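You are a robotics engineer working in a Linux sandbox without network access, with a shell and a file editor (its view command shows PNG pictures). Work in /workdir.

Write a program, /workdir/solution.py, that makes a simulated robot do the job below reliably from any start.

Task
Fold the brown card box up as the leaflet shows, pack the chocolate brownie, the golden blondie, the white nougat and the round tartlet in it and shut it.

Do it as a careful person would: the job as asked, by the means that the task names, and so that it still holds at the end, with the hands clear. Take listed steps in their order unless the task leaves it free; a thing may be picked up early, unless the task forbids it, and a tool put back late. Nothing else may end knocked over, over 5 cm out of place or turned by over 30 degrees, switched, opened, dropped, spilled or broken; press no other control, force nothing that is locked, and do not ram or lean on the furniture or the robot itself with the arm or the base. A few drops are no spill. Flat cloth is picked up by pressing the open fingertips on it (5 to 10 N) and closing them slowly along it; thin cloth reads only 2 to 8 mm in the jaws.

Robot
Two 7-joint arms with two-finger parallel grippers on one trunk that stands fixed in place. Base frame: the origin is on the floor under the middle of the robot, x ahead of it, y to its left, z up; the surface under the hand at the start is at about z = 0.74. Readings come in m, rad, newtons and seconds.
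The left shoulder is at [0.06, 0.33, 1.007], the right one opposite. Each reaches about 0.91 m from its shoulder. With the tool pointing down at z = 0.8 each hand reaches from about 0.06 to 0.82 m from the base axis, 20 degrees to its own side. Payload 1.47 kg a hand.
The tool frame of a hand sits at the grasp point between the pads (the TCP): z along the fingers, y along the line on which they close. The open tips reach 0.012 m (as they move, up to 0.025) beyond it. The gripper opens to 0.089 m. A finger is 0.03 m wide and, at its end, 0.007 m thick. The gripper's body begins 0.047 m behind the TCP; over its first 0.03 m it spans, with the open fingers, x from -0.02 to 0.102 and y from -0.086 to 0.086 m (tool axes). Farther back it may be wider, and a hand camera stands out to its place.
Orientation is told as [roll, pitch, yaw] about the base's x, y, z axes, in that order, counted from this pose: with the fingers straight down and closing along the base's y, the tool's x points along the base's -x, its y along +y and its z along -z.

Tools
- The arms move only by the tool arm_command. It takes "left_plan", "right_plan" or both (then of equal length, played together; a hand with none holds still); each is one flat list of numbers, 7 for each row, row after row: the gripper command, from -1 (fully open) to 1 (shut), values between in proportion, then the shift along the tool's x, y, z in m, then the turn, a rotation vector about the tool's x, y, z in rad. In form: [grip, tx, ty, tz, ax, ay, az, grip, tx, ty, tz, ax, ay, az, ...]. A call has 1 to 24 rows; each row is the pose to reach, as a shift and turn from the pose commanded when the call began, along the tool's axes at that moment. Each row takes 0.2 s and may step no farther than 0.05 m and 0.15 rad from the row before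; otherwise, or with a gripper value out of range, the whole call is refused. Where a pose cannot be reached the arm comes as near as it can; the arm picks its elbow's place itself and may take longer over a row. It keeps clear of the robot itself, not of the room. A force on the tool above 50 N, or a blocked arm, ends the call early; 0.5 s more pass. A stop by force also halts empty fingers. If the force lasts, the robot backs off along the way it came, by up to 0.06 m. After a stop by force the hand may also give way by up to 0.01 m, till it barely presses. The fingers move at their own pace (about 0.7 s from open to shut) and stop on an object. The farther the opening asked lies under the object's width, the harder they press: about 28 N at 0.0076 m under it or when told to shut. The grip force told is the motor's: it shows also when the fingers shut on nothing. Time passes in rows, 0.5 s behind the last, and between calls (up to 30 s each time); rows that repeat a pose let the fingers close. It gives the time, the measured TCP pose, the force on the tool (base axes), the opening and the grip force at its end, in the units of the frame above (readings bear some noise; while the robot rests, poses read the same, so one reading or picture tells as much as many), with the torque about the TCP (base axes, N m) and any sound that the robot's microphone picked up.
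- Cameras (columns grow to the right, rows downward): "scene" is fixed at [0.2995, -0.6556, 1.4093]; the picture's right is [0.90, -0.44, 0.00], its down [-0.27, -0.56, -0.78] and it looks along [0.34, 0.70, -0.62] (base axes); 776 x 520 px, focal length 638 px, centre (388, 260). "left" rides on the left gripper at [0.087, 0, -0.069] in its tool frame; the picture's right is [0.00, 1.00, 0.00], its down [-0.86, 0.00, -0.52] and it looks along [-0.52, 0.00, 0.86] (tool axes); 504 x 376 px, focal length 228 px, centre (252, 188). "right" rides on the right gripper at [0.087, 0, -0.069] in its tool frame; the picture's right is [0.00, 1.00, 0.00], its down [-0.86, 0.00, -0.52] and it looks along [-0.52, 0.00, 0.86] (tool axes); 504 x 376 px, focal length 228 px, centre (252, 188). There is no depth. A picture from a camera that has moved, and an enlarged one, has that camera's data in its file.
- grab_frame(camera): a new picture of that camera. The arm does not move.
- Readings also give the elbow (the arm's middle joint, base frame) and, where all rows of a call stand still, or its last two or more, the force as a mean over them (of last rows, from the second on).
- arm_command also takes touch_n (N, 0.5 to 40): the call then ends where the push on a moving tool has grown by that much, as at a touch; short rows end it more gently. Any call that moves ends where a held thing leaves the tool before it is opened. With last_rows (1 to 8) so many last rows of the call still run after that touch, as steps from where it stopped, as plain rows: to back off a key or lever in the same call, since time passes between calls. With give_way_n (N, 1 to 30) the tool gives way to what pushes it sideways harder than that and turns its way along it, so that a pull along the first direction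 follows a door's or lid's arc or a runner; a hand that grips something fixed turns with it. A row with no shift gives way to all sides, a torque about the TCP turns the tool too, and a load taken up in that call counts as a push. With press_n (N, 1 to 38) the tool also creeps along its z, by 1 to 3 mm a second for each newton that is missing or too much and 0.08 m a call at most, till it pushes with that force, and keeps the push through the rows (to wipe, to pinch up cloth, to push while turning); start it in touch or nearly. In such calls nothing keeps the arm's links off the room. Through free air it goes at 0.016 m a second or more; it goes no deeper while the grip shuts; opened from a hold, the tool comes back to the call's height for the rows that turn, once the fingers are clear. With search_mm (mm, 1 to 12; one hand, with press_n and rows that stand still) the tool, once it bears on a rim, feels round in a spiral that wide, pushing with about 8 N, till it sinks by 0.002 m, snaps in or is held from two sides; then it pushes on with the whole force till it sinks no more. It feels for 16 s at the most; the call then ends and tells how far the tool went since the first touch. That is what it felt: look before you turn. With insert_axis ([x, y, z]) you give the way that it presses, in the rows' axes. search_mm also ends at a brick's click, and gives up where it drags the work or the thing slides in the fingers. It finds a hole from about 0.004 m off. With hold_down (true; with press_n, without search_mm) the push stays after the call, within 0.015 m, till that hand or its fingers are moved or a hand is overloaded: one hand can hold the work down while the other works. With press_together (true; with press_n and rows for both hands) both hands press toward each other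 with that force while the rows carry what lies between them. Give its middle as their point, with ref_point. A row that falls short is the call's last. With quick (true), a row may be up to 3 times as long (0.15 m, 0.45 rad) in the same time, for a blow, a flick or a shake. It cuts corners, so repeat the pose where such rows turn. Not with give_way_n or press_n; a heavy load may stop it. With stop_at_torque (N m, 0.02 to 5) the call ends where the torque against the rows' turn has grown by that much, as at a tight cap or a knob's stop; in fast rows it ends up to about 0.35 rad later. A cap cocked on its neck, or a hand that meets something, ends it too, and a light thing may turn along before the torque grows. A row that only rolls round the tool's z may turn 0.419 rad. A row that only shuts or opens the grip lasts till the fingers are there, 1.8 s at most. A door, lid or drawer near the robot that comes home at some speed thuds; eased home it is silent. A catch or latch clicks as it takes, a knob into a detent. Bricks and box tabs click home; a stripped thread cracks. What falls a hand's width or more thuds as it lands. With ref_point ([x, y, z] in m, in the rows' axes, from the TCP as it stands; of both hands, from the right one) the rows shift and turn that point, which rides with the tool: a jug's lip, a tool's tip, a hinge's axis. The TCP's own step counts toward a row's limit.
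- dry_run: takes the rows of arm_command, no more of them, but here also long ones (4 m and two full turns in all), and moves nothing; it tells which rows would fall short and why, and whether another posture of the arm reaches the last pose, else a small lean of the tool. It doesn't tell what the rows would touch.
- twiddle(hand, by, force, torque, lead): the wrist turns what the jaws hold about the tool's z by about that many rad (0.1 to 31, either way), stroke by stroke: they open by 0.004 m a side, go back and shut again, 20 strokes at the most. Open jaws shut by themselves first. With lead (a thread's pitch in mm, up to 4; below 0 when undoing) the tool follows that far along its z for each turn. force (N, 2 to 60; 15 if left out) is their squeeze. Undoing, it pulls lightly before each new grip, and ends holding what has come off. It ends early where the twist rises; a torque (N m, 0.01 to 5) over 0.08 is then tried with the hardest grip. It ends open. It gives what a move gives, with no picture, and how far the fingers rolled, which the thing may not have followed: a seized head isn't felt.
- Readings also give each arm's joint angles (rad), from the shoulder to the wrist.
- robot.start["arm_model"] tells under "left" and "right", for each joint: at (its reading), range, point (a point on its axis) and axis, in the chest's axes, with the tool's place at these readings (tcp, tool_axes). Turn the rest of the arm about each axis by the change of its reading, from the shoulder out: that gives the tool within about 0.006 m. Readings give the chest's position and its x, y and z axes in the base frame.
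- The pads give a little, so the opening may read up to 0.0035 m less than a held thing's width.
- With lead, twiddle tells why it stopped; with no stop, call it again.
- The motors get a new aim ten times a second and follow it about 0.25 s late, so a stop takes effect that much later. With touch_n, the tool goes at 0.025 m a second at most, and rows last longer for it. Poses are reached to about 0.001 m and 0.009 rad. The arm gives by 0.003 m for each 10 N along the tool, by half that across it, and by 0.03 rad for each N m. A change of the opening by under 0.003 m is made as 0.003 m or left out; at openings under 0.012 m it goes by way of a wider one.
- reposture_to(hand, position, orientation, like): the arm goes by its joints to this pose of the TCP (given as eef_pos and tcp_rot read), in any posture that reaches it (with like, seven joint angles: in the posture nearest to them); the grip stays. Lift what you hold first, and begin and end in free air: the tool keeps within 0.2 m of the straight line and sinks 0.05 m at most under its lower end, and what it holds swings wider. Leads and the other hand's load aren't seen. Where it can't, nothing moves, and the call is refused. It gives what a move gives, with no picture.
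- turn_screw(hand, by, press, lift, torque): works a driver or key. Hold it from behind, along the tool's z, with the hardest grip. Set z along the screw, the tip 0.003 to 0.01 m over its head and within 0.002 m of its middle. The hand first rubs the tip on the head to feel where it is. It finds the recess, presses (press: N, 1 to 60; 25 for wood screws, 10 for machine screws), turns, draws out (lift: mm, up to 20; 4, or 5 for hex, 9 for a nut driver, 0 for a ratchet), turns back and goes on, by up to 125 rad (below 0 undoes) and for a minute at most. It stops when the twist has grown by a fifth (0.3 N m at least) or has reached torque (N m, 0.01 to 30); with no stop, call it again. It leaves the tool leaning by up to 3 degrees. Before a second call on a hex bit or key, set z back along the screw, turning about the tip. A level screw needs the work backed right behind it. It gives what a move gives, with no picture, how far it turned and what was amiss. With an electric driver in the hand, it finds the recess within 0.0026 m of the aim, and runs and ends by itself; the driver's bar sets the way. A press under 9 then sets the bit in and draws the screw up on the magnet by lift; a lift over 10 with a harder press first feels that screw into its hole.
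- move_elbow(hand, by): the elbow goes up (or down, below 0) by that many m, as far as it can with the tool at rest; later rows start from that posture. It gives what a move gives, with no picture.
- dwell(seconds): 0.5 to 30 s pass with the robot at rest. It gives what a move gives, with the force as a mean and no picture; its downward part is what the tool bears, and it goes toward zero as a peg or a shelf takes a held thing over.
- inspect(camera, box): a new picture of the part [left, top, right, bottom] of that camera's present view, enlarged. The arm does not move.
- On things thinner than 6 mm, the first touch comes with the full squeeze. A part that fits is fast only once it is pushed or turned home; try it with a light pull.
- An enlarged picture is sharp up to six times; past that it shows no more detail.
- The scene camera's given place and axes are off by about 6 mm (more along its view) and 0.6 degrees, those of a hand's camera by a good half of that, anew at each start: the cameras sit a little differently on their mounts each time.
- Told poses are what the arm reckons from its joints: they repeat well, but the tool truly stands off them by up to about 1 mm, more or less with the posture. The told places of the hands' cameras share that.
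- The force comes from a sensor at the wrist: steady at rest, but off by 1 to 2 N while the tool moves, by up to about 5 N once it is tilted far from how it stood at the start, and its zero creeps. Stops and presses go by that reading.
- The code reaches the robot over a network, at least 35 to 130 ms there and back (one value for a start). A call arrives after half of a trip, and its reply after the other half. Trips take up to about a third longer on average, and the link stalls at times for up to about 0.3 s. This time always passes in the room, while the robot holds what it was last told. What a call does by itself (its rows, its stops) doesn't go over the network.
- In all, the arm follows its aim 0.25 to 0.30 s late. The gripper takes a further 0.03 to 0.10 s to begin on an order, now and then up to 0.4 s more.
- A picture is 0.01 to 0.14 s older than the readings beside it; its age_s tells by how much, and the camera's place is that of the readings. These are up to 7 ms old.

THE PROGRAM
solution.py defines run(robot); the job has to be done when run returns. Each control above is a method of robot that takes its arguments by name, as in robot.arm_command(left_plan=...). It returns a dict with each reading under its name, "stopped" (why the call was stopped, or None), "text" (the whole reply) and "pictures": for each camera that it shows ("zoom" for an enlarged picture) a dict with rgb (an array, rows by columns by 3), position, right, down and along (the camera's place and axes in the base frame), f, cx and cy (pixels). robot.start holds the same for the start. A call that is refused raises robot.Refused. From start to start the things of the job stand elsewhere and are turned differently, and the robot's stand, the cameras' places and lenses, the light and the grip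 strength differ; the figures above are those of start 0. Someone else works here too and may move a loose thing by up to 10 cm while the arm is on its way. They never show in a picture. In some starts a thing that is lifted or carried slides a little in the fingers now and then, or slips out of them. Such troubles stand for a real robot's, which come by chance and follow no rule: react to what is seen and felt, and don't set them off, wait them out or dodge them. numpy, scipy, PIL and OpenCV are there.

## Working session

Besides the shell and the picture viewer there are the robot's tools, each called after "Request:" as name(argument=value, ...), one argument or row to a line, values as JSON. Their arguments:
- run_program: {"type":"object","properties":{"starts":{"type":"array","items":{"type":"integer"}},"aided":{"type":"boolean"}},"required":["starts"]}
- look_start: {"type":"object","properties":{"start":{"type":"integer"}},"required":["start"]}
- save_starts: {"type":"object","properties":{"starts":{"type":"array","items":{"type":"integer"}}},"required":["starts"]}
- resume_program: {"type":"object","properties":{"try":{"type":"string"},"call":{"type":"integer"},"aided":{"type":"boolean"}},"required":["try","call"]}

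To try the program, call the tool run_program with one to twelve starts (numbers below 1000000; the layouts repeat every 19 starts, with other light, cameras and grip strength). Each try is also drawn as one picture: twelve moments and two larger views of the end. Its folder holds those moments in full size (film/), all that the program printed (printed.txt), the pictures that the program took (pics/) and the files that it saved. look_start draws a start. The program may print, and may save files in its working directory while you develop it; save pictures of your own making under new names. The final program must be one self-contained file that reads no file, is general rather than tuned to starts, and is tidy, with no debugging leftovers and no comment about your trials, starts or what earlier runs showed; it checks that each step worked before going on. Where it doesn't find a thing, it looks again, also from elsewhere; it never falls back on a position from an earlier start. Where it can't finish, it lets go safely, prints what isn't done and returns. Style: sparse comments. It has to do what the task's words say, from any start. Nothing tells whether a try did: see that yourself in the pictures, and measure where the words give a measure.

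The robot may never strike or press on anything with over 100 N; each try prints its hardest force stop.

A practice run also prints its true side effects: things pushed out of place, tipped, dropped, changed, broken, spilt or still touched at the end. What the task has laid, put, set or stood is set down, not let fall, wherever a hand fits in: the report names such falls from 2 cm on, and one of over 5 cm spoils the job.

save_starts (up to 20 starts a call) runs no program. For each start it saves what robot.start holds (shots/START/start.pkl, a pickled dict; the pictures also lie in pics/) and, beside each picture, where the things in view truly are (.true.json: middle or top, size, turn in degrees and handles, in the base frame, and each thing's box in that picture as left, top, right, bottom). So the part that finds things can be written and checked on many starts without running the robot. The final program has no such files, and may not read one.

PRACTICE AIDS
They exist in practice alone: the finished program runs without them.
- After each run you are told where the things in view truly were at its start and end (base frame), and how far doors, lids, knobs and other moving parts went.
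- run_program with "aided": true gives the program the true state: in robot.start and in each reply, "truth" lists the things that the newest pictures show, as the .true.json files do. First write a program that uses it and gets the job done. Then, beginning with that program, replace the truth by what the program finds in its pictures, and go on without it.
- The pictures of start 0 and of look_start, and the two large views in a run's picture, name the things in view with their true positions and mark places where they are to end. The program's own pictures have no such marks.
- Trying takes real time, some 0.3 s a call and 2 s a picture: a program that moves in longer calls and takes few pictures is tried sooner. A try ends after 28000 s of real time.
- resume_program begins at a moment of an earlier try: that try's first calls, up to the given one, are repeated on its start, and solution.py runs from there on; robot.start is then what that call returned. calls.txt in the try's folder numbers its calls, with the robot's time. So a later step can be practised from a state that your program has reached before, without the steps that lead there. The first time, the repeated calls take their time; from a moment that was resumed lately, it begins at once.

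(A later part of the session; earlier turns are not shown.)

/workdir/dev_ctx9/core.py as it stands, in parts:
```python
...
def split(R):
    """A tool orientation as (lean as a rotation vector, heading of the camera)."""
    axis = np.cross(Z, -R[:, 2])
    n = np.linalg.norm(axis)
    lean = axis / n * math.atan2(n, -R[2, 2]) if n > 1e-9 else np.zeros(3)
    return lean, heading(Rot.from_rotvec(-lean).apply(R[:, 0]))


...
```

Request:
run_program(
  starts=[124,125,126,127,128,129,130],
  aided=false,
)

```text
start 124: the program ran to its end; ended at 848 s after 484 calls; force stops 0; side effects: none; picture: runs/077_start124/film.png
truly, at the start (base frame, m): brown card box middle [0.623, -0.272, 0.741], turned -155.0 degrees; chocolate brownie middle [0.675, 0.223, 0.76], turned 173.0 degrees; brown card box inside top [0.624, -0.273, 0.743], turned -155.0 degrees; golden blondie middle [0.587, 0.239, 0.76], turned 163.0 degrees; white nougat middle [0.659, 0.134, 0.76], turned 166.0 degrees; round tartlet middle [0.57, 0.151, 0.76], turned 169.0 degrees; brown card box right front ear middle [0.482, -0.225, 0.741], turned to -0.0 degrees (shut 90.0, open 0.0); brown card box inner wall middle [0.56, -0.135, 0.741], turned to 0.0 degrees (shut 90.0, open 0.0); brown card box wall top middle [0.571, -0.158, 0.741], turned to -0.0 degrees (shut 90.0, open 0.0); square board middle [0.623, 0.187, 0.745], turned 169.0 degrees; brown card box front wall middle [0.582, -0.182, 0.741], turned to -0.0 degrees (shut 90.0, open 0.0); brown card box right side middle [0.524, -0.318, 0.741], turned to 0.0 degrees (shut 90.0, open 0.0); brown card box left front ear middle [0.68, -0.134, 0.741], turned to -0.0 degrees (shut 90.0, open 0.0)
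truly, at the end (base frame, m): brown card box inside top [0.562, -0.176, 0.743], turned -103.0 degrees; square board middle [0.623, 0.187, 0.745], turned 169.0 degrees; brown card box right side middle [0.54, -0.26, 0.764], turned to 89.6 degrees (shut 90.0, open 0.0); brown card box right lid wing middle [0.544, -0.257, 0.766], turned to 87.6 degrees (shut 90.0, open 0.0); brown card box right front ear middle [0.475, -0.215, 0.764], turned to 89.6 degrees (shut 90.0, open 0.0); brown card box right back ear middle [0.616, -0.252, 0.764], turned to 91.3 degrees (shut 90.0, open 0.0); brown card box wall top middle [0.488, -0.159, 0.787], turned to 89.4 degrees (shut 90.0, open 0.0); brown card box lid middle [0.566, -0.177, 0.783], turned to 93.6 degrees (shut 90.0, open 0.0); brown card box inner wall middle [0.492, -0.16, 0.764], turned to 89.7 degrees (shut 90.0, open 0.0); brown card box front wall middle [0.485, -0.158, 0.764], turned to 89.4 degrees (shut 90.0, open 0.0); brown card box lid flap middle [0.496, -0.161, 0.762], turned to 86.3 degrees (shut 90.0, open 0.0); brown card box left side middle [0.58, -0.092, 0.764], turned to 89.7 degrees (shut 90.0, open 0.0); brown card box left lid wing middle [0.583, -0.096, 0.766], turned to 87.6 degrees (shut 90.0, open 0.0); brown card box back wall middle [0.635, -0.194, 0.764], turned to 89.0 degrees (shut 90.0, open 0.0)
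truly, parts that move: brown card box right front ear turns from 90 (shut) to 0 (open) degrees: -0 at the start, -11.8 to 148.5 on the way, 89.6 at the end; brown card box inner wall turns from 90 (shut) to 0 (open) degrees: 0 at the start, 0 to 123.2 on the way, 89.7 at the end; brown card box wall top turns from 90 (shut) to 0 (open) degrees: -0 at the start, -0 to 93.8 on the way, 89.4 at the end; brown card box front wall turns from 90 (shut) to 0 (open) degrees: -0 at the start, -0.1 to 92.3 on the way, 89.4 at the end; brown card box right side turns from 90 (shut) to 0 (open) degrees: 0 at the start, 0 to 140.1 on the way, 89.6 at the end; brown card box left front ear turns from 90 (shut) to 0 (open) degrees: -0 at the start, -11.1 to 149.3 on the way, 89.6 at the end; brown card box right back ear turns from 90 (shut) to 0 (open) degrees: 0 at the start, -11.8 to 160.5 on the way, 91.3 at the end; brown card box back wall turns from 90 (shut) to 0 (open) degrees: -0 at the start, -2.1 to 90.6 on the way, 89 at the end
The box is folded, packed and shut.

start 125: the program ran to its end; ended at 721 s after 400 calls; force stops 0; side effects: none; picture: runs/077_start125/film.png
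truly, at the start (base frame, m): brown card box middle [0.436, -0.214, 0.741], turned -126.0 degrees; chocolate brownie middle [0.378, 0.179, 0.76], turned -58.0 degrees; brown card box inside top [0.438, -0.215, 0.743], turned -126.0 degrees; golden blondie middle [0.42, 0.099, 0.76], turned -68.0 degrees; white nougat middle [0.457, 0.221, 0.76], turned -65.0 degrees; round tartlet middle [0.499, 0.142, 0.76], turned -62.0 degrees; square board middle [0.439, 0.16, 0.745], turned -62.0 degrees; brown card box front wall middle [0.356, -0.156, 0.741], turned to -0.0 degrees (shut 90.0, open 0.0); brown card box left side middle [0.501, -0.126, 0.741], turned to 0.0 degrees (shut 90.0, open 0.0); brown card box wall top middle [0.335, -0.141, 0.741], turned to -0.0 degrees (shut 90.0, open 0.0); brown card box left front ear middle [0.418, -0.066, 0.741], turned to -0.0 degrees (shut 90.0, open 0.0); brown card box inner wall middle [0.315, -0.126, 0.741], turned to 0.0 degrees (shut 90.0, open 0.0); brown card box back wall middle [0.516, -0.273, 0.741], turned to -0.0 degrees (shut 90.0, open 0.0); brown card box right side middle [0.372, -0.303, 0.741], turned to 0.0 degrees (shut 90.0, open 0.0); brown card box right front ear middle [0.29, -0.243, 0.741], turned to -0.0 degrees (shut 90.0, open 0.0); brown card box left back ear middle [0.58, -0.185, 0.741], turned to 0.0 degrees (shut 90.0, open 0.0)
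truly, at the end (base frame, m): brown card box inside top [0.426, -0.165, 0.743], turned -105.0 degrees; square board middle [0.439, 0.16, 0.745], turned -62.0 degrees; brown card box right side middle [0.402, -0.248, 0.764], turned to 89.7 degrees (shut 90.0, open 0.0); brown card box right lid wing middle [0.406, -0.245, 0.766], turned to 87.6 degrees (shut 90.0, open 0.0); brown card box right back ear middle [0.478, -0.242, 0.764], turned to 94.2 degrees (shut 90.0, open 0.0); brown card box right front ear middle [0.338, -0.202, 0.764], turned to 89.6 degrees (shut 90.0, open 0.0); brown card box lid middle [0.429, -0.166, 0.783], turned to 93.3 degrees (shut 90.0, open 0.0); brown card box left side middle [0.446, -0.081, 0.764], turned to 89.7 degrees (shut 90.0, open 0.0); brown card box left lid wing middle [0.448, -0.085, 0.766], turned to 87.6 degrees (shut 90.0, open 0.0); brown card box back wall middle [0.498, -0.184, 0.764], turned to 89.4 degrees (shut 90.0, open 0.0); brown card box wall top middle [0.353, -0.146, 0.787], turned to 89.6 degrees (shut 90.0, open 0.0); brown card box inner wall middle [0.357, -0.147, 0.764], turned to 89.5 degrees (shut 90.0, open 0.0); brown card box lid flap middle [0.36, -0.148, 0.762], turned to 86.8 degrees (shut 90.0, open 0.0); brown card box front wall middle [0.35, -0.145, 0.764], turned to 89.3 degrees (shut 90.0, open 0.0)
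truly, parts that move: brown card box front wall turns from 90 (shut) to 0 (open) degrees: -0 at the start, -0.1 to 91.6 on the way, 89.3 at the end; brown card box left side turns from 90 (shut) to 0 (open) degrees: 0 at the start, 0 to 138 on the way, 89.7 at the end; brown card box wall top turns from 90 (shut) to 0 (open) degrees: -0 at the start, -0 to 93.8 on the way, 89.6 at the end; brown card box left front ear turns from 90 (shut) to 0 (open) degrees: -0 at the start, -7.4 to 148.8 on the way, 89.6 at the end; brown card box inner wall turns from 90 (shut) to 0 (open) degrees: 0 at the start, 0 to 122.9 on the way, 89.5 at the end; brown card box back wall turns from 90 (shut) to 0 (open) degrees: -0 at the start, -0.8 to 90.7 on the way, 89.4 at the end; brown card box right side turns from 90 (shut) to 0 (open) degrees: 0 at the start, 0 to 144.6 on the way, 89.7 at the end; brown card box right front ear turns from 90 (shut) to 0 (open) degrees: -0 at the start, -23.8 to 148.7 on the way, 89.6 at the end
The box is folded, packed and shut.

start 126: the program ran to its end; ended at 787 s after 436 calls; force stops 0; side effects: none; picture: runs/077_start126/film.png
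truly, at the start (base frame, m): brown card box middle [0.554, -0.183, 0.741], turned -101.0 degrees; chocolate brownie middle [0.554, 0.062, 0.76], turned -14.0 degrees; brown card box inside top [0.556, -0.184, 0.743], turned -101.0 degrees; golden blondie middle [0.64, 0.035, 0.76], turned -24.0 degrees; white nougat middle [0.582, 0.148, 0.76], turned -21.0 degrees; round tartlet middle [0.668, 0.12, 0.76], turned -18.0 degrees; brown card box wall top middle [0.431, -0.16, 0.741], turned to -0.0 degrees (shut 90.0, open 0.0); brown card box inner wall middle [0.406, -0.155, 0.741], turned to 0.0 degrees (shut 90.0, open 0.0); brown card box front wall middle [0.456, -0.165, 0.741], turned to -0.0 degrees (shut 90.0, open 0.0); brown card box right front ear middle [0.433, -0.271, 0.741], turned to -0.0 degrees (shut 90.0, open 0.0); brown card box left front ear middle [0.475, -0.057, 0.741], turned to -0.0 degrees (shut 90.0, open 0.0); brown card box right side middle [0.533, -0.291, 0.741], turned to 0.0 degrees (shut 90.0, open 0.0); brown card box left side middle [0.575, -0.076, 0.741], turned to 0.0 degrees (shut 90.0, open 0.0); square board middle [0.611, 0.091, 0.745], turned -18.0 degrees; brown card box back wall middle [0.651, -0.202, 0.741], turned to -0.0 degrees (shut 90.0, open 0.0); brown card box right back ear middle [0.63, -0.309, 0.741], turned to 0.0 degrees (shut 90.0, open 0.0)
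truly, at the end (base frame, m): brown card box inside top [0.476, -0.186, 0.743], turned -105.0 degrees; brown card box right side middle [0.452, -0.27, 0.764], turned to 89.7 degrees (shut 90.0, open 0.0); brown card box right lid wing middle [0.456, -0.267, 0.766], turned to 87.6 degrees (shut 90.0, open 0.0); brown card box right back ear middle [0.527, -0.263, 0.764], turned to 94.7 degrees (shut 90.0, open 0.0); square board middle [0.61, 0.084, 0.745], turned -19.0 degrees; brown card box right front ear middle [0.388, -0.223, 0.764], turned to 89.6 degrees (shut 90.0, open 0.0); brown card box lid middle [0.479, -0.187, 0.783], turned to 93.3 degrees (shut 90.0, open 0.0); brown card box wall top middle [0.403, -0.167, 0.787], turned to 86.9 degrees (shut 90.0, open 0.0); brown card box back wall middle [0.548, -0.206, 0.764], turned to 89.4 degrees (shut 90.0, open 0.0); brown card box inner wall middle [0.407, -0.168, 0.765], turned to 92.1 degrees (shut 90.0, open 0.0); brown card box lid flap middle [0.41, -0.169, 0.762], turned to 86.8 degrees (shut 90.0, open 0.0); brown card box front wall middle [0.4, -0.166, 0.764], turned to 89.4 degrees (shut 90.0, open 0.0); brown card box left side middle [0.496, -0.102, 0.764], turned to 89.6 degrees (shut 90.0, open 0.0); brown card box left lid wing middle [0.499, -0.107, 0.766], turned to 87.6 degrees (shut 90.0, open 0.0)
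truly, parts that move: brown card box wall top turns from 90 (shut) to 0 (open) degrees: -0 at the start, -0 to 91.2 on the way, 86.9 at the end; brown card box inner wall turns from 90 (shut) to 0 (open) degrees: 0 at the start, 0 to 123.1 on the way, 92.1 at the end; brown card box front wall turns from 90 (shut) to 0 (open) degrees: -0 at the start, -0.1 to 92.3 on the way, 89.4 at the end; brown card box right front ear turns from 90 (shut) to 0 (open) degrees: -0 at the start, -14.1 to 148.4 on the way, 89.6 at the end; brown card box left front ear turns from 90 (shut) to 0 (open) degrees: -0 at the start, -10.2 to 149.4 on the way, 89.6 at the end; brown card box right side turns from 90 (shut) to 0 (open) degrees: 0 at the start, 0 to 141.1 on the way, 89.7 at the end; brown card box left side turns from 90 (shut) to 0 (open) degrees: 0 at the start, 0 to 139.3 on the way, 89.6 at the end; brown card box back wall turns from 90 (shut) to 0 (open) degrees: -0 at the start, -2.1 to 90.6 on the way, 89.4 at the end
The box is folded, packed and shut.

start 127: the program ran to its end; ended at 737 s after 430 calls; force stops 0; side effects: none; picture: runs/077_start127/film.png
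truly, at the start (base frame, m): brown card box middle [0.437, -0.13, 0.741], turned -73.0 degrees; chocolate brownie middle [0.457, 0.206, 0.76], turned -108.0 degrees; brown card box inside top [0.439, -0.129, 0.743], turned -73.0 degrees; golden blondie middle [0.423, 0.123, 0.76], turned -118.0 degrees; white nougat middle [0.54, 0.172, 0.76], turned -115.0 degrees; round tartlet middle [0.506, 0.089, 0.76], turned -112.0 degrees; square board middle [0.481, 0.147, 0.745], turned -112.0 degrees; brown card box front wall middle [0.342, -0.158, 0.741], turned to -0.0 degrees (shut 90.0, open 0.0); brown card box wall top middle [0.317, -0.165, 0.741], turned to -0.0 degrees (shut 90.0, open 0.0); brown card box left front ear middle [0.309, -0.054, 0.741], turned to -0.0 degrees (shut 90.0, open 0.0); brown card box left side middle [0.406, -0.025, 0.741], turned to 0.0 degrees (shut 90.0, open 0.0); brown card box inner wall middle [0.293, -0.173, 0.741], turned to 0.0 degrees (shut 90.0, open 0.0); brown card box right front ear middle [0.371, -0.263, 0.741], turned to -0.0 degrees (shut 90.0, open 0.0); brown card box right side middle [0.468, -0.234, 0.741], turned to 0.0 degrees (shut 90.0, open 0.0); brown card box back wall middle [0.532, -0.102, 0.741], turned to -0.0 degrees (shut 90.0, open 0.0); brown card box left back ear middle [0.501, 0.003, 0.741], turned to 0.0 degrees (shut 90.0, open 0.0)
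truly, at the end (base frame, m): brown card box inside top [0.474, -0.165, 0.743], turned -105.0 degrees; square board middle [0.481, 0.147, 0.745], turned -112.0 degrees; brown card box right side middle [0.45, -0.248, 0.764], turned to 89.6 degrees (shut 90.0, open 0.0); brown card box right lid wing middle [0.454, -0.245, 0.766], turned to 87.6 degrees (shut 90.0, open 0.0); brown card box right back ear middle [0.525, -0.242, 0.764], turned to 94.4 degrees (shut 90.0, open 0.0); brown card box right front ear middle [0.387, -0.201, 0.764], turned to 89.6 degrees (shut 90.0, open 0.0); brown card box lid middle [0.477, -0.166, 0.783], turned to 92.3 degrees (shut 90.0, open 0.0); brown card box left side middle [0.495, -0.081, 0.764], turned to 89.6 degrees (shut 90.0, open 0.0); brown card box left lid wing middle [0.497, -0.085, 0.766], turned to 87.6 degrees (shut 90.0, open 0.0); brown card box wall top middle [0.402, -0.145, 0.787], turned to 89.4 degrees (shut 90.0, open 0.0); brown card box back wall middle [0.546, -0.184, 0.764], turned to 90.3 degrees (shut 90.0, open 0.0); brown card box inner wall middle [0.405, -0.146, 0.764], turned to 89.7 degrees (shut 90.0, open 0.0); brown card box lid flap middle [0.409, -0.147, 0.762], turned to 88.0 degrees (shut 90.0, open 0.0); brown card box front wall middle [0.398, -0.144, 0.764], turned to 89.3 degrees (shut 90.0, open 0.0)
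truly, parts that move: brown card box front wall turns from 90 (shut) to 0 (open) degrees: -0 at the start, -0.1 to 91.7 on the way, 89.3 at the end; brown card box wall top turns from 90 (shut) to 0 (open) degrees: -0 at the start, -0 to 93.8 on the way, 89.4 at the end; brown card box left front ear turns from 90 (shut) to 0 (open) degrees: -0 at the start, -11.7 to 148.2 on the way, 89.6 at the end; brown card box left side turns from 90 (shut) to 0 (open) degrees: 0 at the start, 0 to 140 on the way, 89.6 at the end; brown card box inner wall turns from 90 (shut) to 0 (open) degrees: 0 at the start, 0 to 123.4 on the way, 89.7 at the end; brown card box right front ear turns from 90 (shut) to 0 (open) degrees: -0 at the start, -17.9 to 148.3 on the way, 89.6 at the end; brown card box right side turns from 90 (shut) to 0 (open) degrees: 0 at the start, 0 to 142.5 on the way, 89.6 at the end; brown card box back wall turns from 90 (shut) to 0 (open) degrees: -0 at the start, -2.1 to 90.7 on the way, 90.3 at the end
The box is folded, packed and shut.

start 128: the program ran to its end; ended at 830 s after 478 calls; force stops 0; side effects: none; picture: runs/077_start128/film.png
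truly, at the start (base frame, m): brown card box middle [0.544, -0.246, 0.741], turned -114.0 degrees; chocolate brownie middle [0.568, 0.078, 0.76], turned 75.0 degrees; brown card box inside top [0.546, -0.247, 0.743], turned -114.0 degrees; golden blondie middle [0.597, 0.164, 0.76], turned 65.0 degrees; white nougat middle [0.483, 0.107, 0.76], turned 68.0 degrees; round tartlet middle [0.511, 0.193, 0.76], turned 71.0 degrees; square board middle [0.54, 0.136, 0.745], turned 71.0 degrees; brown card box wall top middle [0.43, -0.196, 0.741], turned to -0.0 degrees (shut 90.0, open 0.0); brown card box inner wall middle [0.407, -0.185, 0.741], turned to 0.0 degrees (shut 90.0, open 0.0); brown card box front wall middle [0.454, -0.206, 0.741], turned to -0.0 degrees (shut 90.0, open 0.0); brown card box right front ear middle [0.407, -0.305, 0.741], turned to -0.0 degrees (shut 90.0, open 0.0); brown card box left front ear middle [0.496, -0.106, 0.741], turned to -0.0 degrees (shut 90.0, open 0.0); brown card box right side middle [0.5, -0.346, 0.741], turned to 0.0 degrees (shut 90.0, open 0.0); brown card box left side middle [0.589, -0.147, 0.741], turned to 0.0 degrees (shut 90.0, open 0.0); brown card box back wall middle [0.635, -0.287, 0.741], turned to -0.0 degrees (shut 90.0, open 0.0); brown card box right back ear middle [0.59, -0.386, 0.741], turned to 0.0 degrees (shut 90.0, open 0.0)
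truly, at the end (base frame, m): brown card box inside top [0.475, -0.164, 0.743], turned -105.0 degrees; square board middle [0.54, 0.136, 0.745], turned 71.0 degrees; brown card box right side middle [0.451, -0.247, 0.764], turned to 89.6 degrees (shut 90.0, open 0.0); brown card box right lid wing middle [0.455, -0.244, 0.766], turned to 87.6 degrees (shut 90.0, open 0.0); brown card box right back ear middle [0.526, -0.241, 0.764], turned to 93.8 degrees (shut 90.0, open 0.0); brown card box right front ear middle [0.387, -0.201, 0.764], turned to 89.6 degrees (shut 90.0, open 0.0); brown card box left side middle [0.495, -0.08, 0.764], turned to 89.6 degrees (shut 90.0, open 0.0); brown card box lid middle [0.478, -0.165, 0.783], turned to 92.5 degrees (shut 90.0, open 0.0); brown card box left lid wing middle [0.497, -0.084, 0.766], turned to 87.6 degrees (shut 90.0, open 0.0); brown card box wall top middle [0.402, -0.145, 0.787], turned to 89.1 degrees (shut 90.0, open 0.0); brown card box back wall middle [0.547, -0.183, 0.764], turned to 90.2 degrees (shut 90.0, open 0.0); brown card box inner wall middle [0.406, -0.146, 0.764], turned to 90.0 degrees (shut 90.0, open 0.0); brown card box lid flap middle [0.409, -0.146, 0.762], turned to 87.8 degrees (shut 90.0, open 0.0); brown card box front wall middle [0.399, -0.144, 0.764], turned to 89.3 degrees (shut 90.0, open 0.0)
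truly, parts that move: brown card box wall top turns from 90 (shut) to 0 (open) degrees: -0 at the start, -0 to 93.6 on the way, 89.1 at the end; brown card box inner wall turns from 90 (shut) to 0 (open) degrees: 0 at the start, 0 to 124.8 on the way, 90 at the end; brown card box front wall turns from 90 (shut) to 0 (open) degrees: -0 at the start, -0.1 to 91.3 on the way, 89.3 at the end; brown card box right front ear turns from 90 (shut) to 0 (open) degrees: -0 at the start, -13.8 to 148.8 on the way, 89.6 at the end; brown card box left front ear turns from 90 (shut) to 0 (open) degrees: -0 at the start, -8.7 to 148.7 on the way, 89.6 at the end; brown card box right side turns from 90 (shut) to 0 (open) degrees: 0 at the start, 0 to 141 on the way, 89.6 at the end; brown card box left side turns from 90 (shut) to 0 (open) degrees: 0 at the start, 0 to 138.6 on the way, 89.6 at the end; brown card box back wall turns from 90 (shut) to 0 (open) degrees: -0 at the start, -2.1 to 90.7 on the way, 90.2 at the end
The box is folded, packed and shut.

start 129: the program ran to its end; ended at 749 s after 415 calls; force stops 0; side effects: none; picture: runs/077_start129/film.png
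truly, at the start (base frame, m): brown card box middle [0.529, -0.219, 0.741], turned -150.0 degrees; chocolate brownie middle [0.577, 0.079, 0.76], turned 67.0 degrees; brown card box inside top [0.53, -0.22, 0.743], turned -150.0 degrees; golden blondie middle [0.618, 0.159, 0.76], turned 57.0 degrees; white nougat middle [0.497, 0.119, 0.76], turned 60.0 degrees; round tartlet middle [0.537, 0.2, 0.76], turned 63.0 degrees; brown card box back wall middle [0.579, -0.305, 0.741], turned to -0.0 degrees (shut 90.0, open 0.0); brown card box left back ear middle [0.673, -0.249, 0.741], turned to 0.0 degrees (shut 90.0, open 0.0); brown card box left side middle [0.624, -0.164, 0.741], turned to 0.0 degrees (shut 90.0, open 0.0); brown card box lid middle [0.626, -0.386, 0.741], turned to 0.0 degrees (shut 90.0, open 0.0); brown card box right back ear middle [0.485, -0.359, 0.741], turned to 0.0 degrees (shut 90.0, open 0.0); brown card box left lid wing middle [0.713, -0.339, 0.741], turned to 0.0 degrees (shut 90.0, open 0.0); brown card box right side middle [0.435, -0.274, 0.741], turned to 0.0 degrees (shut 90.0, open 0.0); square board middle [0.557, 0.139, 0.745], turned 63.0 degrees; brown card box front wall middle [0.479, -0.133, 0.741], turned to -0.0 degrees (shut 90.0, open 0.0); brown card box right lid wing middle [0.542, -0.438, 0.741], turned to 0.0 degrees (shut 90.0, open 0.0)
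truly, at the end (base frame, m): brown card box middle [0.469, -0.161, 0.741], turned -104.0 degrees; brown card box inside top [0.471, -0.162, 0.743], turned -104.0 degrees; square board middle [0.557, 0.139, 0.745], turned 63.0 degrees; brown card box right side middle [0.449, -0.246, 0.764], turned to 89.8 degrees (shut 90.0, open 0.0); brown card box right lid wing middle [0.453, -0.243, 0.766], turned to 87.6 degrees (shut 90.0, open 0.0); brown card box right back ear middle [0.524, -0.238, 0.764], turned to 94.9 degrees (shut 90.0, open 0.0); brown card box right front ear middle [0.384, -0.2, 0.764], turned to 89.6 degrees (shut 90.0, open 0.0); brown card box left side middle [0.49, -0.077, 0.764], turned to 89.8 degrees (shut 90.0, open 0.0); brown card box left lid wing middle [0.493, -0.082, 0.766], turned to 87.6 degrees (shut 90.0, open 0.0); brown card box lid middle [0.475, -0.163, 0.783], turned to 94.0 degrees (shut 90.0, open 0.0); brown card box wall top middle [0.398, -0.144, 0.787], turned to 89.0 degrees (shut 90.0, open 0.0); brown card box back wall middle [0.544, -0.18, 0.764], turned to 88.6 degrees (shut 90.0, open 0.0); brown card box inner wall middle [0.402, -0.145, 0.764], turned to 90.1 degrees (shut 90.0, open 0.0); brown card box lid flap middle [0.406, -0.146, 0.762], turned to 85.9 degrees (shut 90.0, open 0.0); brown card box front wall middle [0.395, -0.143, 0.764], turned to 89.3 degrees (shut 90.0, open 0.0)
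truly, parts that move: brown card box back wall turns from 90 (shut) to 0 (open) degrees: -0 at the start, -2.1 to 90.7 on the way, 88.6 at the end; brown card box left back ear turns from 90 (shut) to 0 (open) degrees: 0 at the start, -6.3 to 161.6 on the way, 94.7 at the end; brown card box left side turns from 90 (shut) to 0 (open) degrees: 0 at the start, 0 to 137.5 on the way, 89.8 at the end; brown card box lid turns from 90 (shut) to 0 (open) degrees: 0 at the start, -2.7 to 94 on the way, 94 at the end; brown card box right back ear turns from 90 (shut) to 0 (open) degrees: 0 at the start, -13.5 to 161.9 on the way, 94.9 at the end; brown card box left lid wing turns from 90 (shut) to 0 (open) degrees: 0 at the start, 0 to 96.5 on the way, 87.6 at the end; brown card box right side turns from 90 (shut) to 0 (open) degrees: 0 at the start, 0 to 140.9 on the way, 89.8 at the end; brown card box front wall turns from 90 (shut) to 0 (open) degrees: -0 at the start, -0.1 to 91.5 on the way, 89.3 at the end
The box is folded, packed and shut.

start 130: the program ran to its end; ended at 798 s after 449 calls; force stops 1, the hardest at 50 N; side effects: none; picture: runs/077_start130/film.png
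truly, at the start (base frame, m): brown card box middle [0.436, -0.208, 0.741], turned -167.0 degrees; chocolate brownie middle [0.523, 0.054, 0.76], turned 86.0 degrees; brown card box inside top [0.437, -0.21, 0.743], turned -167.0 degrees; golden blondie middle [0.536, 0.143, 0.76], turned 76.0 degrees; white nougat middle [0.434, 0.067, 0.76], turned 79.0 degrees; round tartlet middle [0.447, 0.156, 0.76], turned 82.0 degrees; square board middle [0.485, 0.105, 0.745], turned 82.0 degrees; brown card box inner wall middle [0.401, -0.062, 0.741], turned to 0.0 degrees (shut 90.0, open 0.0); brown card box right side middle [0.33, -0.234, 0.741], turned to 0.0 degrees (shut 90.0, open 0.0); brown card box wall top middle [0.407, -0.087, 0.741], turned to -0.0 degrees (shut 90.0, open 0.0); brown card box left front ear middle [0.519, -0.084, 0.741], turned to -0.0 degrees (shut 90.0, open 0.0); brown card box back wall middle [0.459, -0.305, 0.741], turned to -0.0 degrees (shut 90.0, open 0.0); brown card box right back ear middle [0.353, -0.33, 0.741], turned to 0.0 degrees (shut 90.0, open 0.0); brown card box front wall middle [0.413, -0.112, 0.741], turned to -0.0 degrees (shut 90.0, open 0.0); brown card box right front ear middle [0.307, -0.135, 0.741], turned to -0.0 degrees (shut 90.0, open 0.0); brown card box left side middle [0.543, -0.183, 0.741], turned to 0.0 degrees (shut 90.0, open 0.0)
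truly, at the end (base frame, m): brown card box inside top [0.467, -0.164, 0.743], turned -103.0 degrees; square board middle [0.485, 0.105, 0.745], turned 82.0 degrees; brown card box right side middle [0.445, -0.248, 0.764], turned to 89.6 degrees (shut 90.0, open 0.0); brown card box right lid wing middle [0.449, -0.245, 0.766], turned to 87.6 degrees (shut 90.0, open 0.0); brown card box right back ear middle [0.52, -0.24, 0.764], turned to 94.3 degrees (shut 90.0, open 0.0); brown card box right front ear middle [0.38, -0.203, 0.764], turned to 89.6 degrees (shut 90.0, open 0.0); brown card box left side middle [0.485, -0.079, 0.764], turned to 89.7 degrees (shut 90.0, open 0.0); brown card box lid middle [0.47, -0.165, 0.783], turned to 92.4 degrees (shut 90.0, open 0.0); brown card box left lid wing middle [0.487, -0.084, 0.766], turned to 87.6 degrees (shut 90.0, open 0.0); brown card box wall top middle [0.394, -0.147, 0.787], turned to 89.2 degrees (shut 90.0, open 0.0); brown card box back wall middle [0.54, -0.181, 0.764], turned to 90.2 degrees (shut 90.0, open 0.0); brown card box inner wall middle [0.397, -0.148, 0.764], turned to 89.8 degrees (shut 90.0, open 0.0); brown card box lid flap middle [0.401, -0.148, 0.762], turned to 87.9 degrees (shut 90.0, open 0.0); brown card box front wall middle [0.39, -0.146, 0.764], turned to 89.3 degrees (shut 90.0, open 0.0)
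truly, parts that move: brown card box inner wall turns from 90 (shut) to 0 (open) degrees: 0 at the start, 0 to 125 on the way, 89.8 at the end; brown card box right side turns from 90 (shut) to 0 (open) degrees: 0 at the start, 0 to 141.5 on the way, 89.6 at the end; brown card box wall top turns from 90 (shut) to 0 (open) degrees: -0 at the start, -0.1 to 93.7 on the way, 89.2 at the end; brown card box left front ear turns from 90 (shut) to 0 (open) degrees: -0 at the start, -11 to 148.8 on the way, 89.6 at the end; brown card box back wall turns from 90 (shut) to 0 (open) degrees: -0 at the start, -2.1 to 90.7 on the way, 90.2 at the end; brown card box right back ear turns from 90 (shut) to 0 (open) degrees: 0 at the start, -14.8 to 160.8 on the way, 94.3 at the end; brown card box front wall turns from 90 (shut) to 0 (open) degrees: -0 at the start, -0.1 to 91.9 on the way, 89.3 at the end; brown card box right front ear turns from 90 (shut) to 0 (open) degrees: -0 at the start, -14.8 to 148.9 on the way, 89.6 at the end
The box is folded, packed and shut.
```

```bash
cd /workdir; cat > dev/sheet2.py <<'E'
import glob,os
from PIL import Image, ImageDraw
dirs=sorted(glob.glob('runs/075_start*')+glob.glob('runs/076_start*')+glob.glob('runs/077_start*'))
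W,H=252,188
A=Image.new('RGB',(W*6,H*4));E=A.copy()
for i,d in enumerate(dirs):
    pics=sorted(glob.glob(d+'/pics/*.png'),key=lambda p:int(os.path.basename(p).split('_')[0]))
    names=[os.path.basename(p).split('_')[1][:-4] for p in pics]
    ks=[k for k in range(1,len(pics)) if names[k]=='zoom' and names[k-1]=='left']
    im=Image.open(pics[ks[-1]]).convert('RGB').resize((W,H));ImageDraw.Draw(im).text((4,4),d[-3:]+f' n={len(ks)}',fill='yellow')
    A.paste(im,(i%6*W,i//6*H))
    kz=[k for k in range(len(pics)) if names[k]=='zoom']
    im=Image.open(pics[kz[-2]]).convert('RGB').resize((W,H));ImageDraw.Draw(im).text((4,4),d[-3:],fill='yellow')
    E.paste(im,(i%6*W,i//6*H))
    print(d[-3:],'left-only box views',len(ks),'lefts between:',[sum(n=='left' for n in names[a:b]) for a,b in zip(ks,ks[1:])],'two-hand views',sum(names[k]=='zoom' and names[k-1]=='right' for k in range(1,len(pics))))
A.save('view/packed.png');E.save('view/ends.png')
E
python dev/sheet2.py; grep -v "^[0-9]* [0-9.]* s [a-z_]*$" runs/077_start130/calls.txt | head; python - <<'E'
import re
L=[l.split() for l in open('/workdir/runs/077_start130/calls.txt')]
print(' '.join(f'{l[0]}:{l[1]}{l[3][0]}' for l in L[195:300]))
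E
```

```text
100 left-only box views 5 lefts between: [4, 3, 3, 3] two-hand views 11
101 left-only box views 5 lefts between: [3, 6, 3, 3] two-hand views 10
105 left-only box views 5 lefts between: [3, 3, 3, 4] two-hand views 12
112 left-only box views 6 lefts between: [3, 3, 4, 3, 3] two-hand views 11
113 left-only box views 5 lefts between: [3, 3, 3, 3] two-hand views 10
114 left-only box views 5 lefts between: [3, 3, 3, 3] two-hand views 8
115 left-only box views 5 lefts between: [3, 3, 3, 3] two-hand views 8
116 left-only box views 5 lefts between: [3, 3, 3, 3] two-hand views 10
117 left-only box views 5 lefts between: [3, 3, 3, 3] two-hand views 8
118 left-only box views 5 lefts between: [3, 3, 4, 3] two-hand views 9
119 left-only box views 5 lefts between: [4, 3, 3, 3] two-hand views 10
120 left-only box views 5 lefts between: [3, 4, 3, 3] two-hand views 10
121 left-only box views 5 lefts between: [3, 3, 3, 6] two-hand views 8
122 left-only box views 5 lefts between: [3, 3, 3, 3] two-hand views 8
123 left-only box views 5 lefts between: [3, 3, 13, 3] two-hand views 8
124 left-only box views 5 lefts between: [3, 3, 3, 3] two-hand views 11
125 left-only box views 5 lefts between: [3, 3, 4, 3] two-hand views 8
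126 left-only box views 5 lefts between: [3, 3, 3, 3] two-hand views 9
127 left-only box views 5 lefts between: [3, 3, 5, 3] two-hand views 8
128 left-only box views 8 lefts between: [3, 3, 4, 4, 4, 3, 3] two-hand views 8
129 left-only box views 5 lefts between: [3, 3, 3, 3] two-hand views 8
130 left-only box views 5 lefts between: [3, 3, 3, 3] two-hand views 8
196:309.8a 197:316.4d 198:319.6a 199:323.5a 200:326.4a 201:328.2a 202:331.7a 203:338.3d 204:341.5a 205:343.6a 206:345.5a 207:348.4a 208:349.2r 209:350.3r 210:350.4g 211:350.5g 212:350.6i 213:350.8i 214:356.8a 215:360.8a 216:360.9g 217:361.0g 218:362.6a 219:363.7a 220:364.9a 221:365.8a 222:366.6a 223:367.5a 224:368.4a 225:369.2a 226:370.7a 227:371.7a 228:373.1a 229:374.0a 230:375.2a 231:376.3a 232:377.7a 233:378.6a 234:379.4a 235:380.3a 236:385.1a 237:387.0a 238:388.4a 239:390.3a 240:393.3a 241:395.4a 242:397.5a 243:401.1a 244:404.2a 245:406.3a 246:407.3a 247:408.6a 248:410.4a 249:412.1a 250:413.3a 251:415.2a 252:416.2a 253:417.9a 254:418.7a 255:419.8a 256:420.9a 257:421.9a 258:423.0a 259:424.1a 260:425.1a 261:426.2a 262:432.8d 263:435.1a 264:436.1a 265:442.7d 266:449.3d 267:451.0a 268:452.5a 269:453.7a 270:455.2a 271:459.2a 272:460.3r 273:461.5r 274:461.6g 275:461.8g 276:461.9i 277:462.0i 278:467.2a 279:468.4r 280:472.3a 281:472.4g 282:474.3a 283:476.2a 284:477.4a 285:479.9a 286:483.4a 287:485.0a 288:488.0a 289:492.5a 290:499.1d 291:501.7a 292:505.8a 293:512.4d 294:514.7a 295:517.6a 296:518.9a 297:520.7a 298:525.6a 299:527.3a 300:530.1a
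```

View /workdir/view/packed.png

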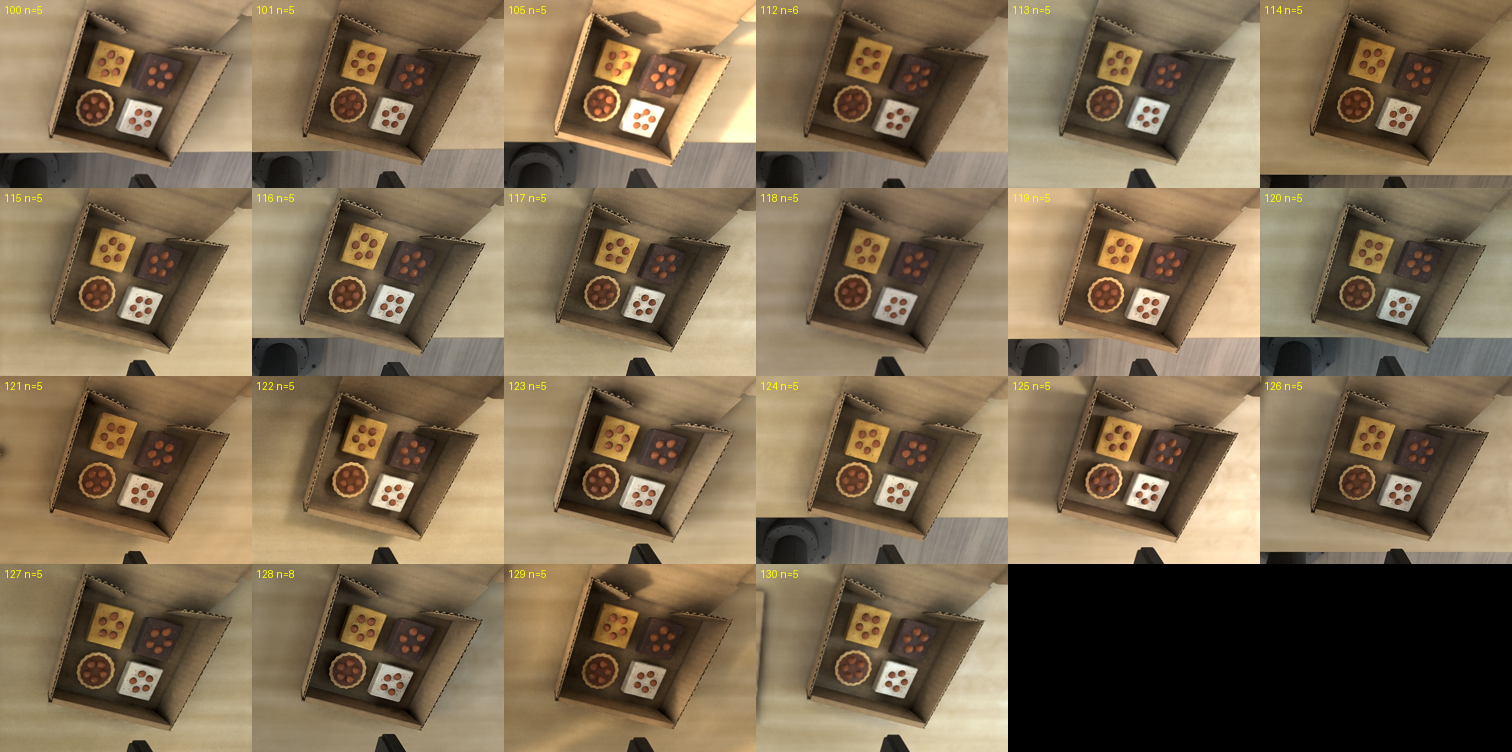

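View /workdir/view/ends.png

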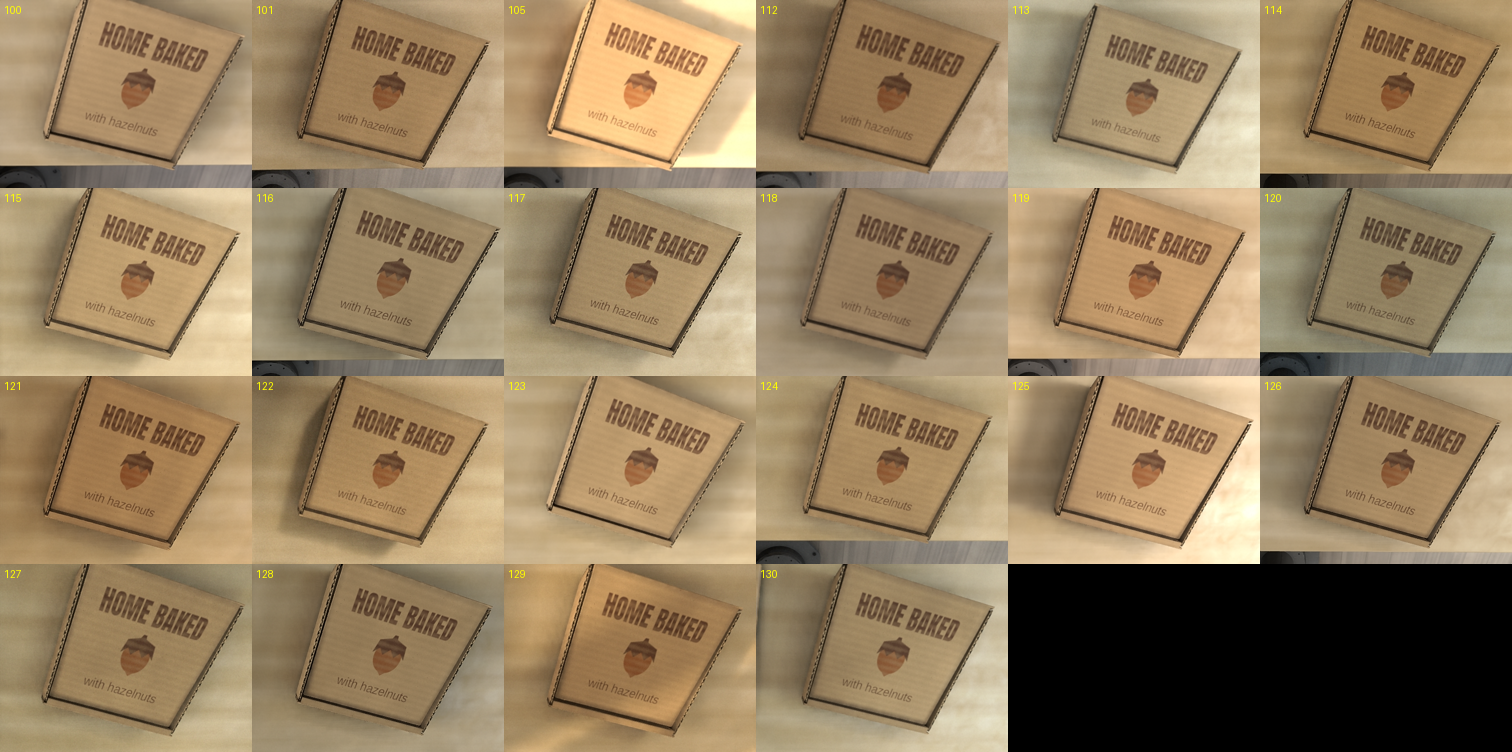

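```bash
cd /workdir; cat > dev/sheet3.py <<'E'
import glob,os,sys
from PIL import Image, ImageDraw
def seq(d,a,b):
    pics=sorted(glob.glob(d+'/pics/*.png'),key=lambda p:int(os.path.basename(p).split('_')[0]))
    names=[os.path.basename(p).split('_')[1][:-4] for p in pics]
    ks=[k for k in range(1,len(pics)) if names[k]=='zoom' and names[k-1]=='left']
    return [pics[k] for k in range(ks[a]+1,ks[b]) if names[k]=='left']
def sheet(fs,out,n=7,W=224,H=167):
    A=Image.new('RGB',(W*n,H*((len(fs)+n-1)//n)))
    for i,f in enumerate(fs):
        im=Image.open(f).convert('RGB').resize((W,H));ImageDraw.Draw(im).text((4,4),f.split('start')[1][:3]+' '+os.path.basename(f)[:3],fill='red')
        A.paste(im,(i%n*W,i//n*H))
    A.save(out)
sheet(seq('runs/077_start128',0,7)+seq('runs/076_start112',0,4),'view/o.png')
sheet(seq('runs/076_start123',2,3)+seq('runs/076_start121',3,4)+seq('runs/077_start126',0,4),'view/o2.png')
E
python dev/sheet3.py
```

```text
(no output)
```

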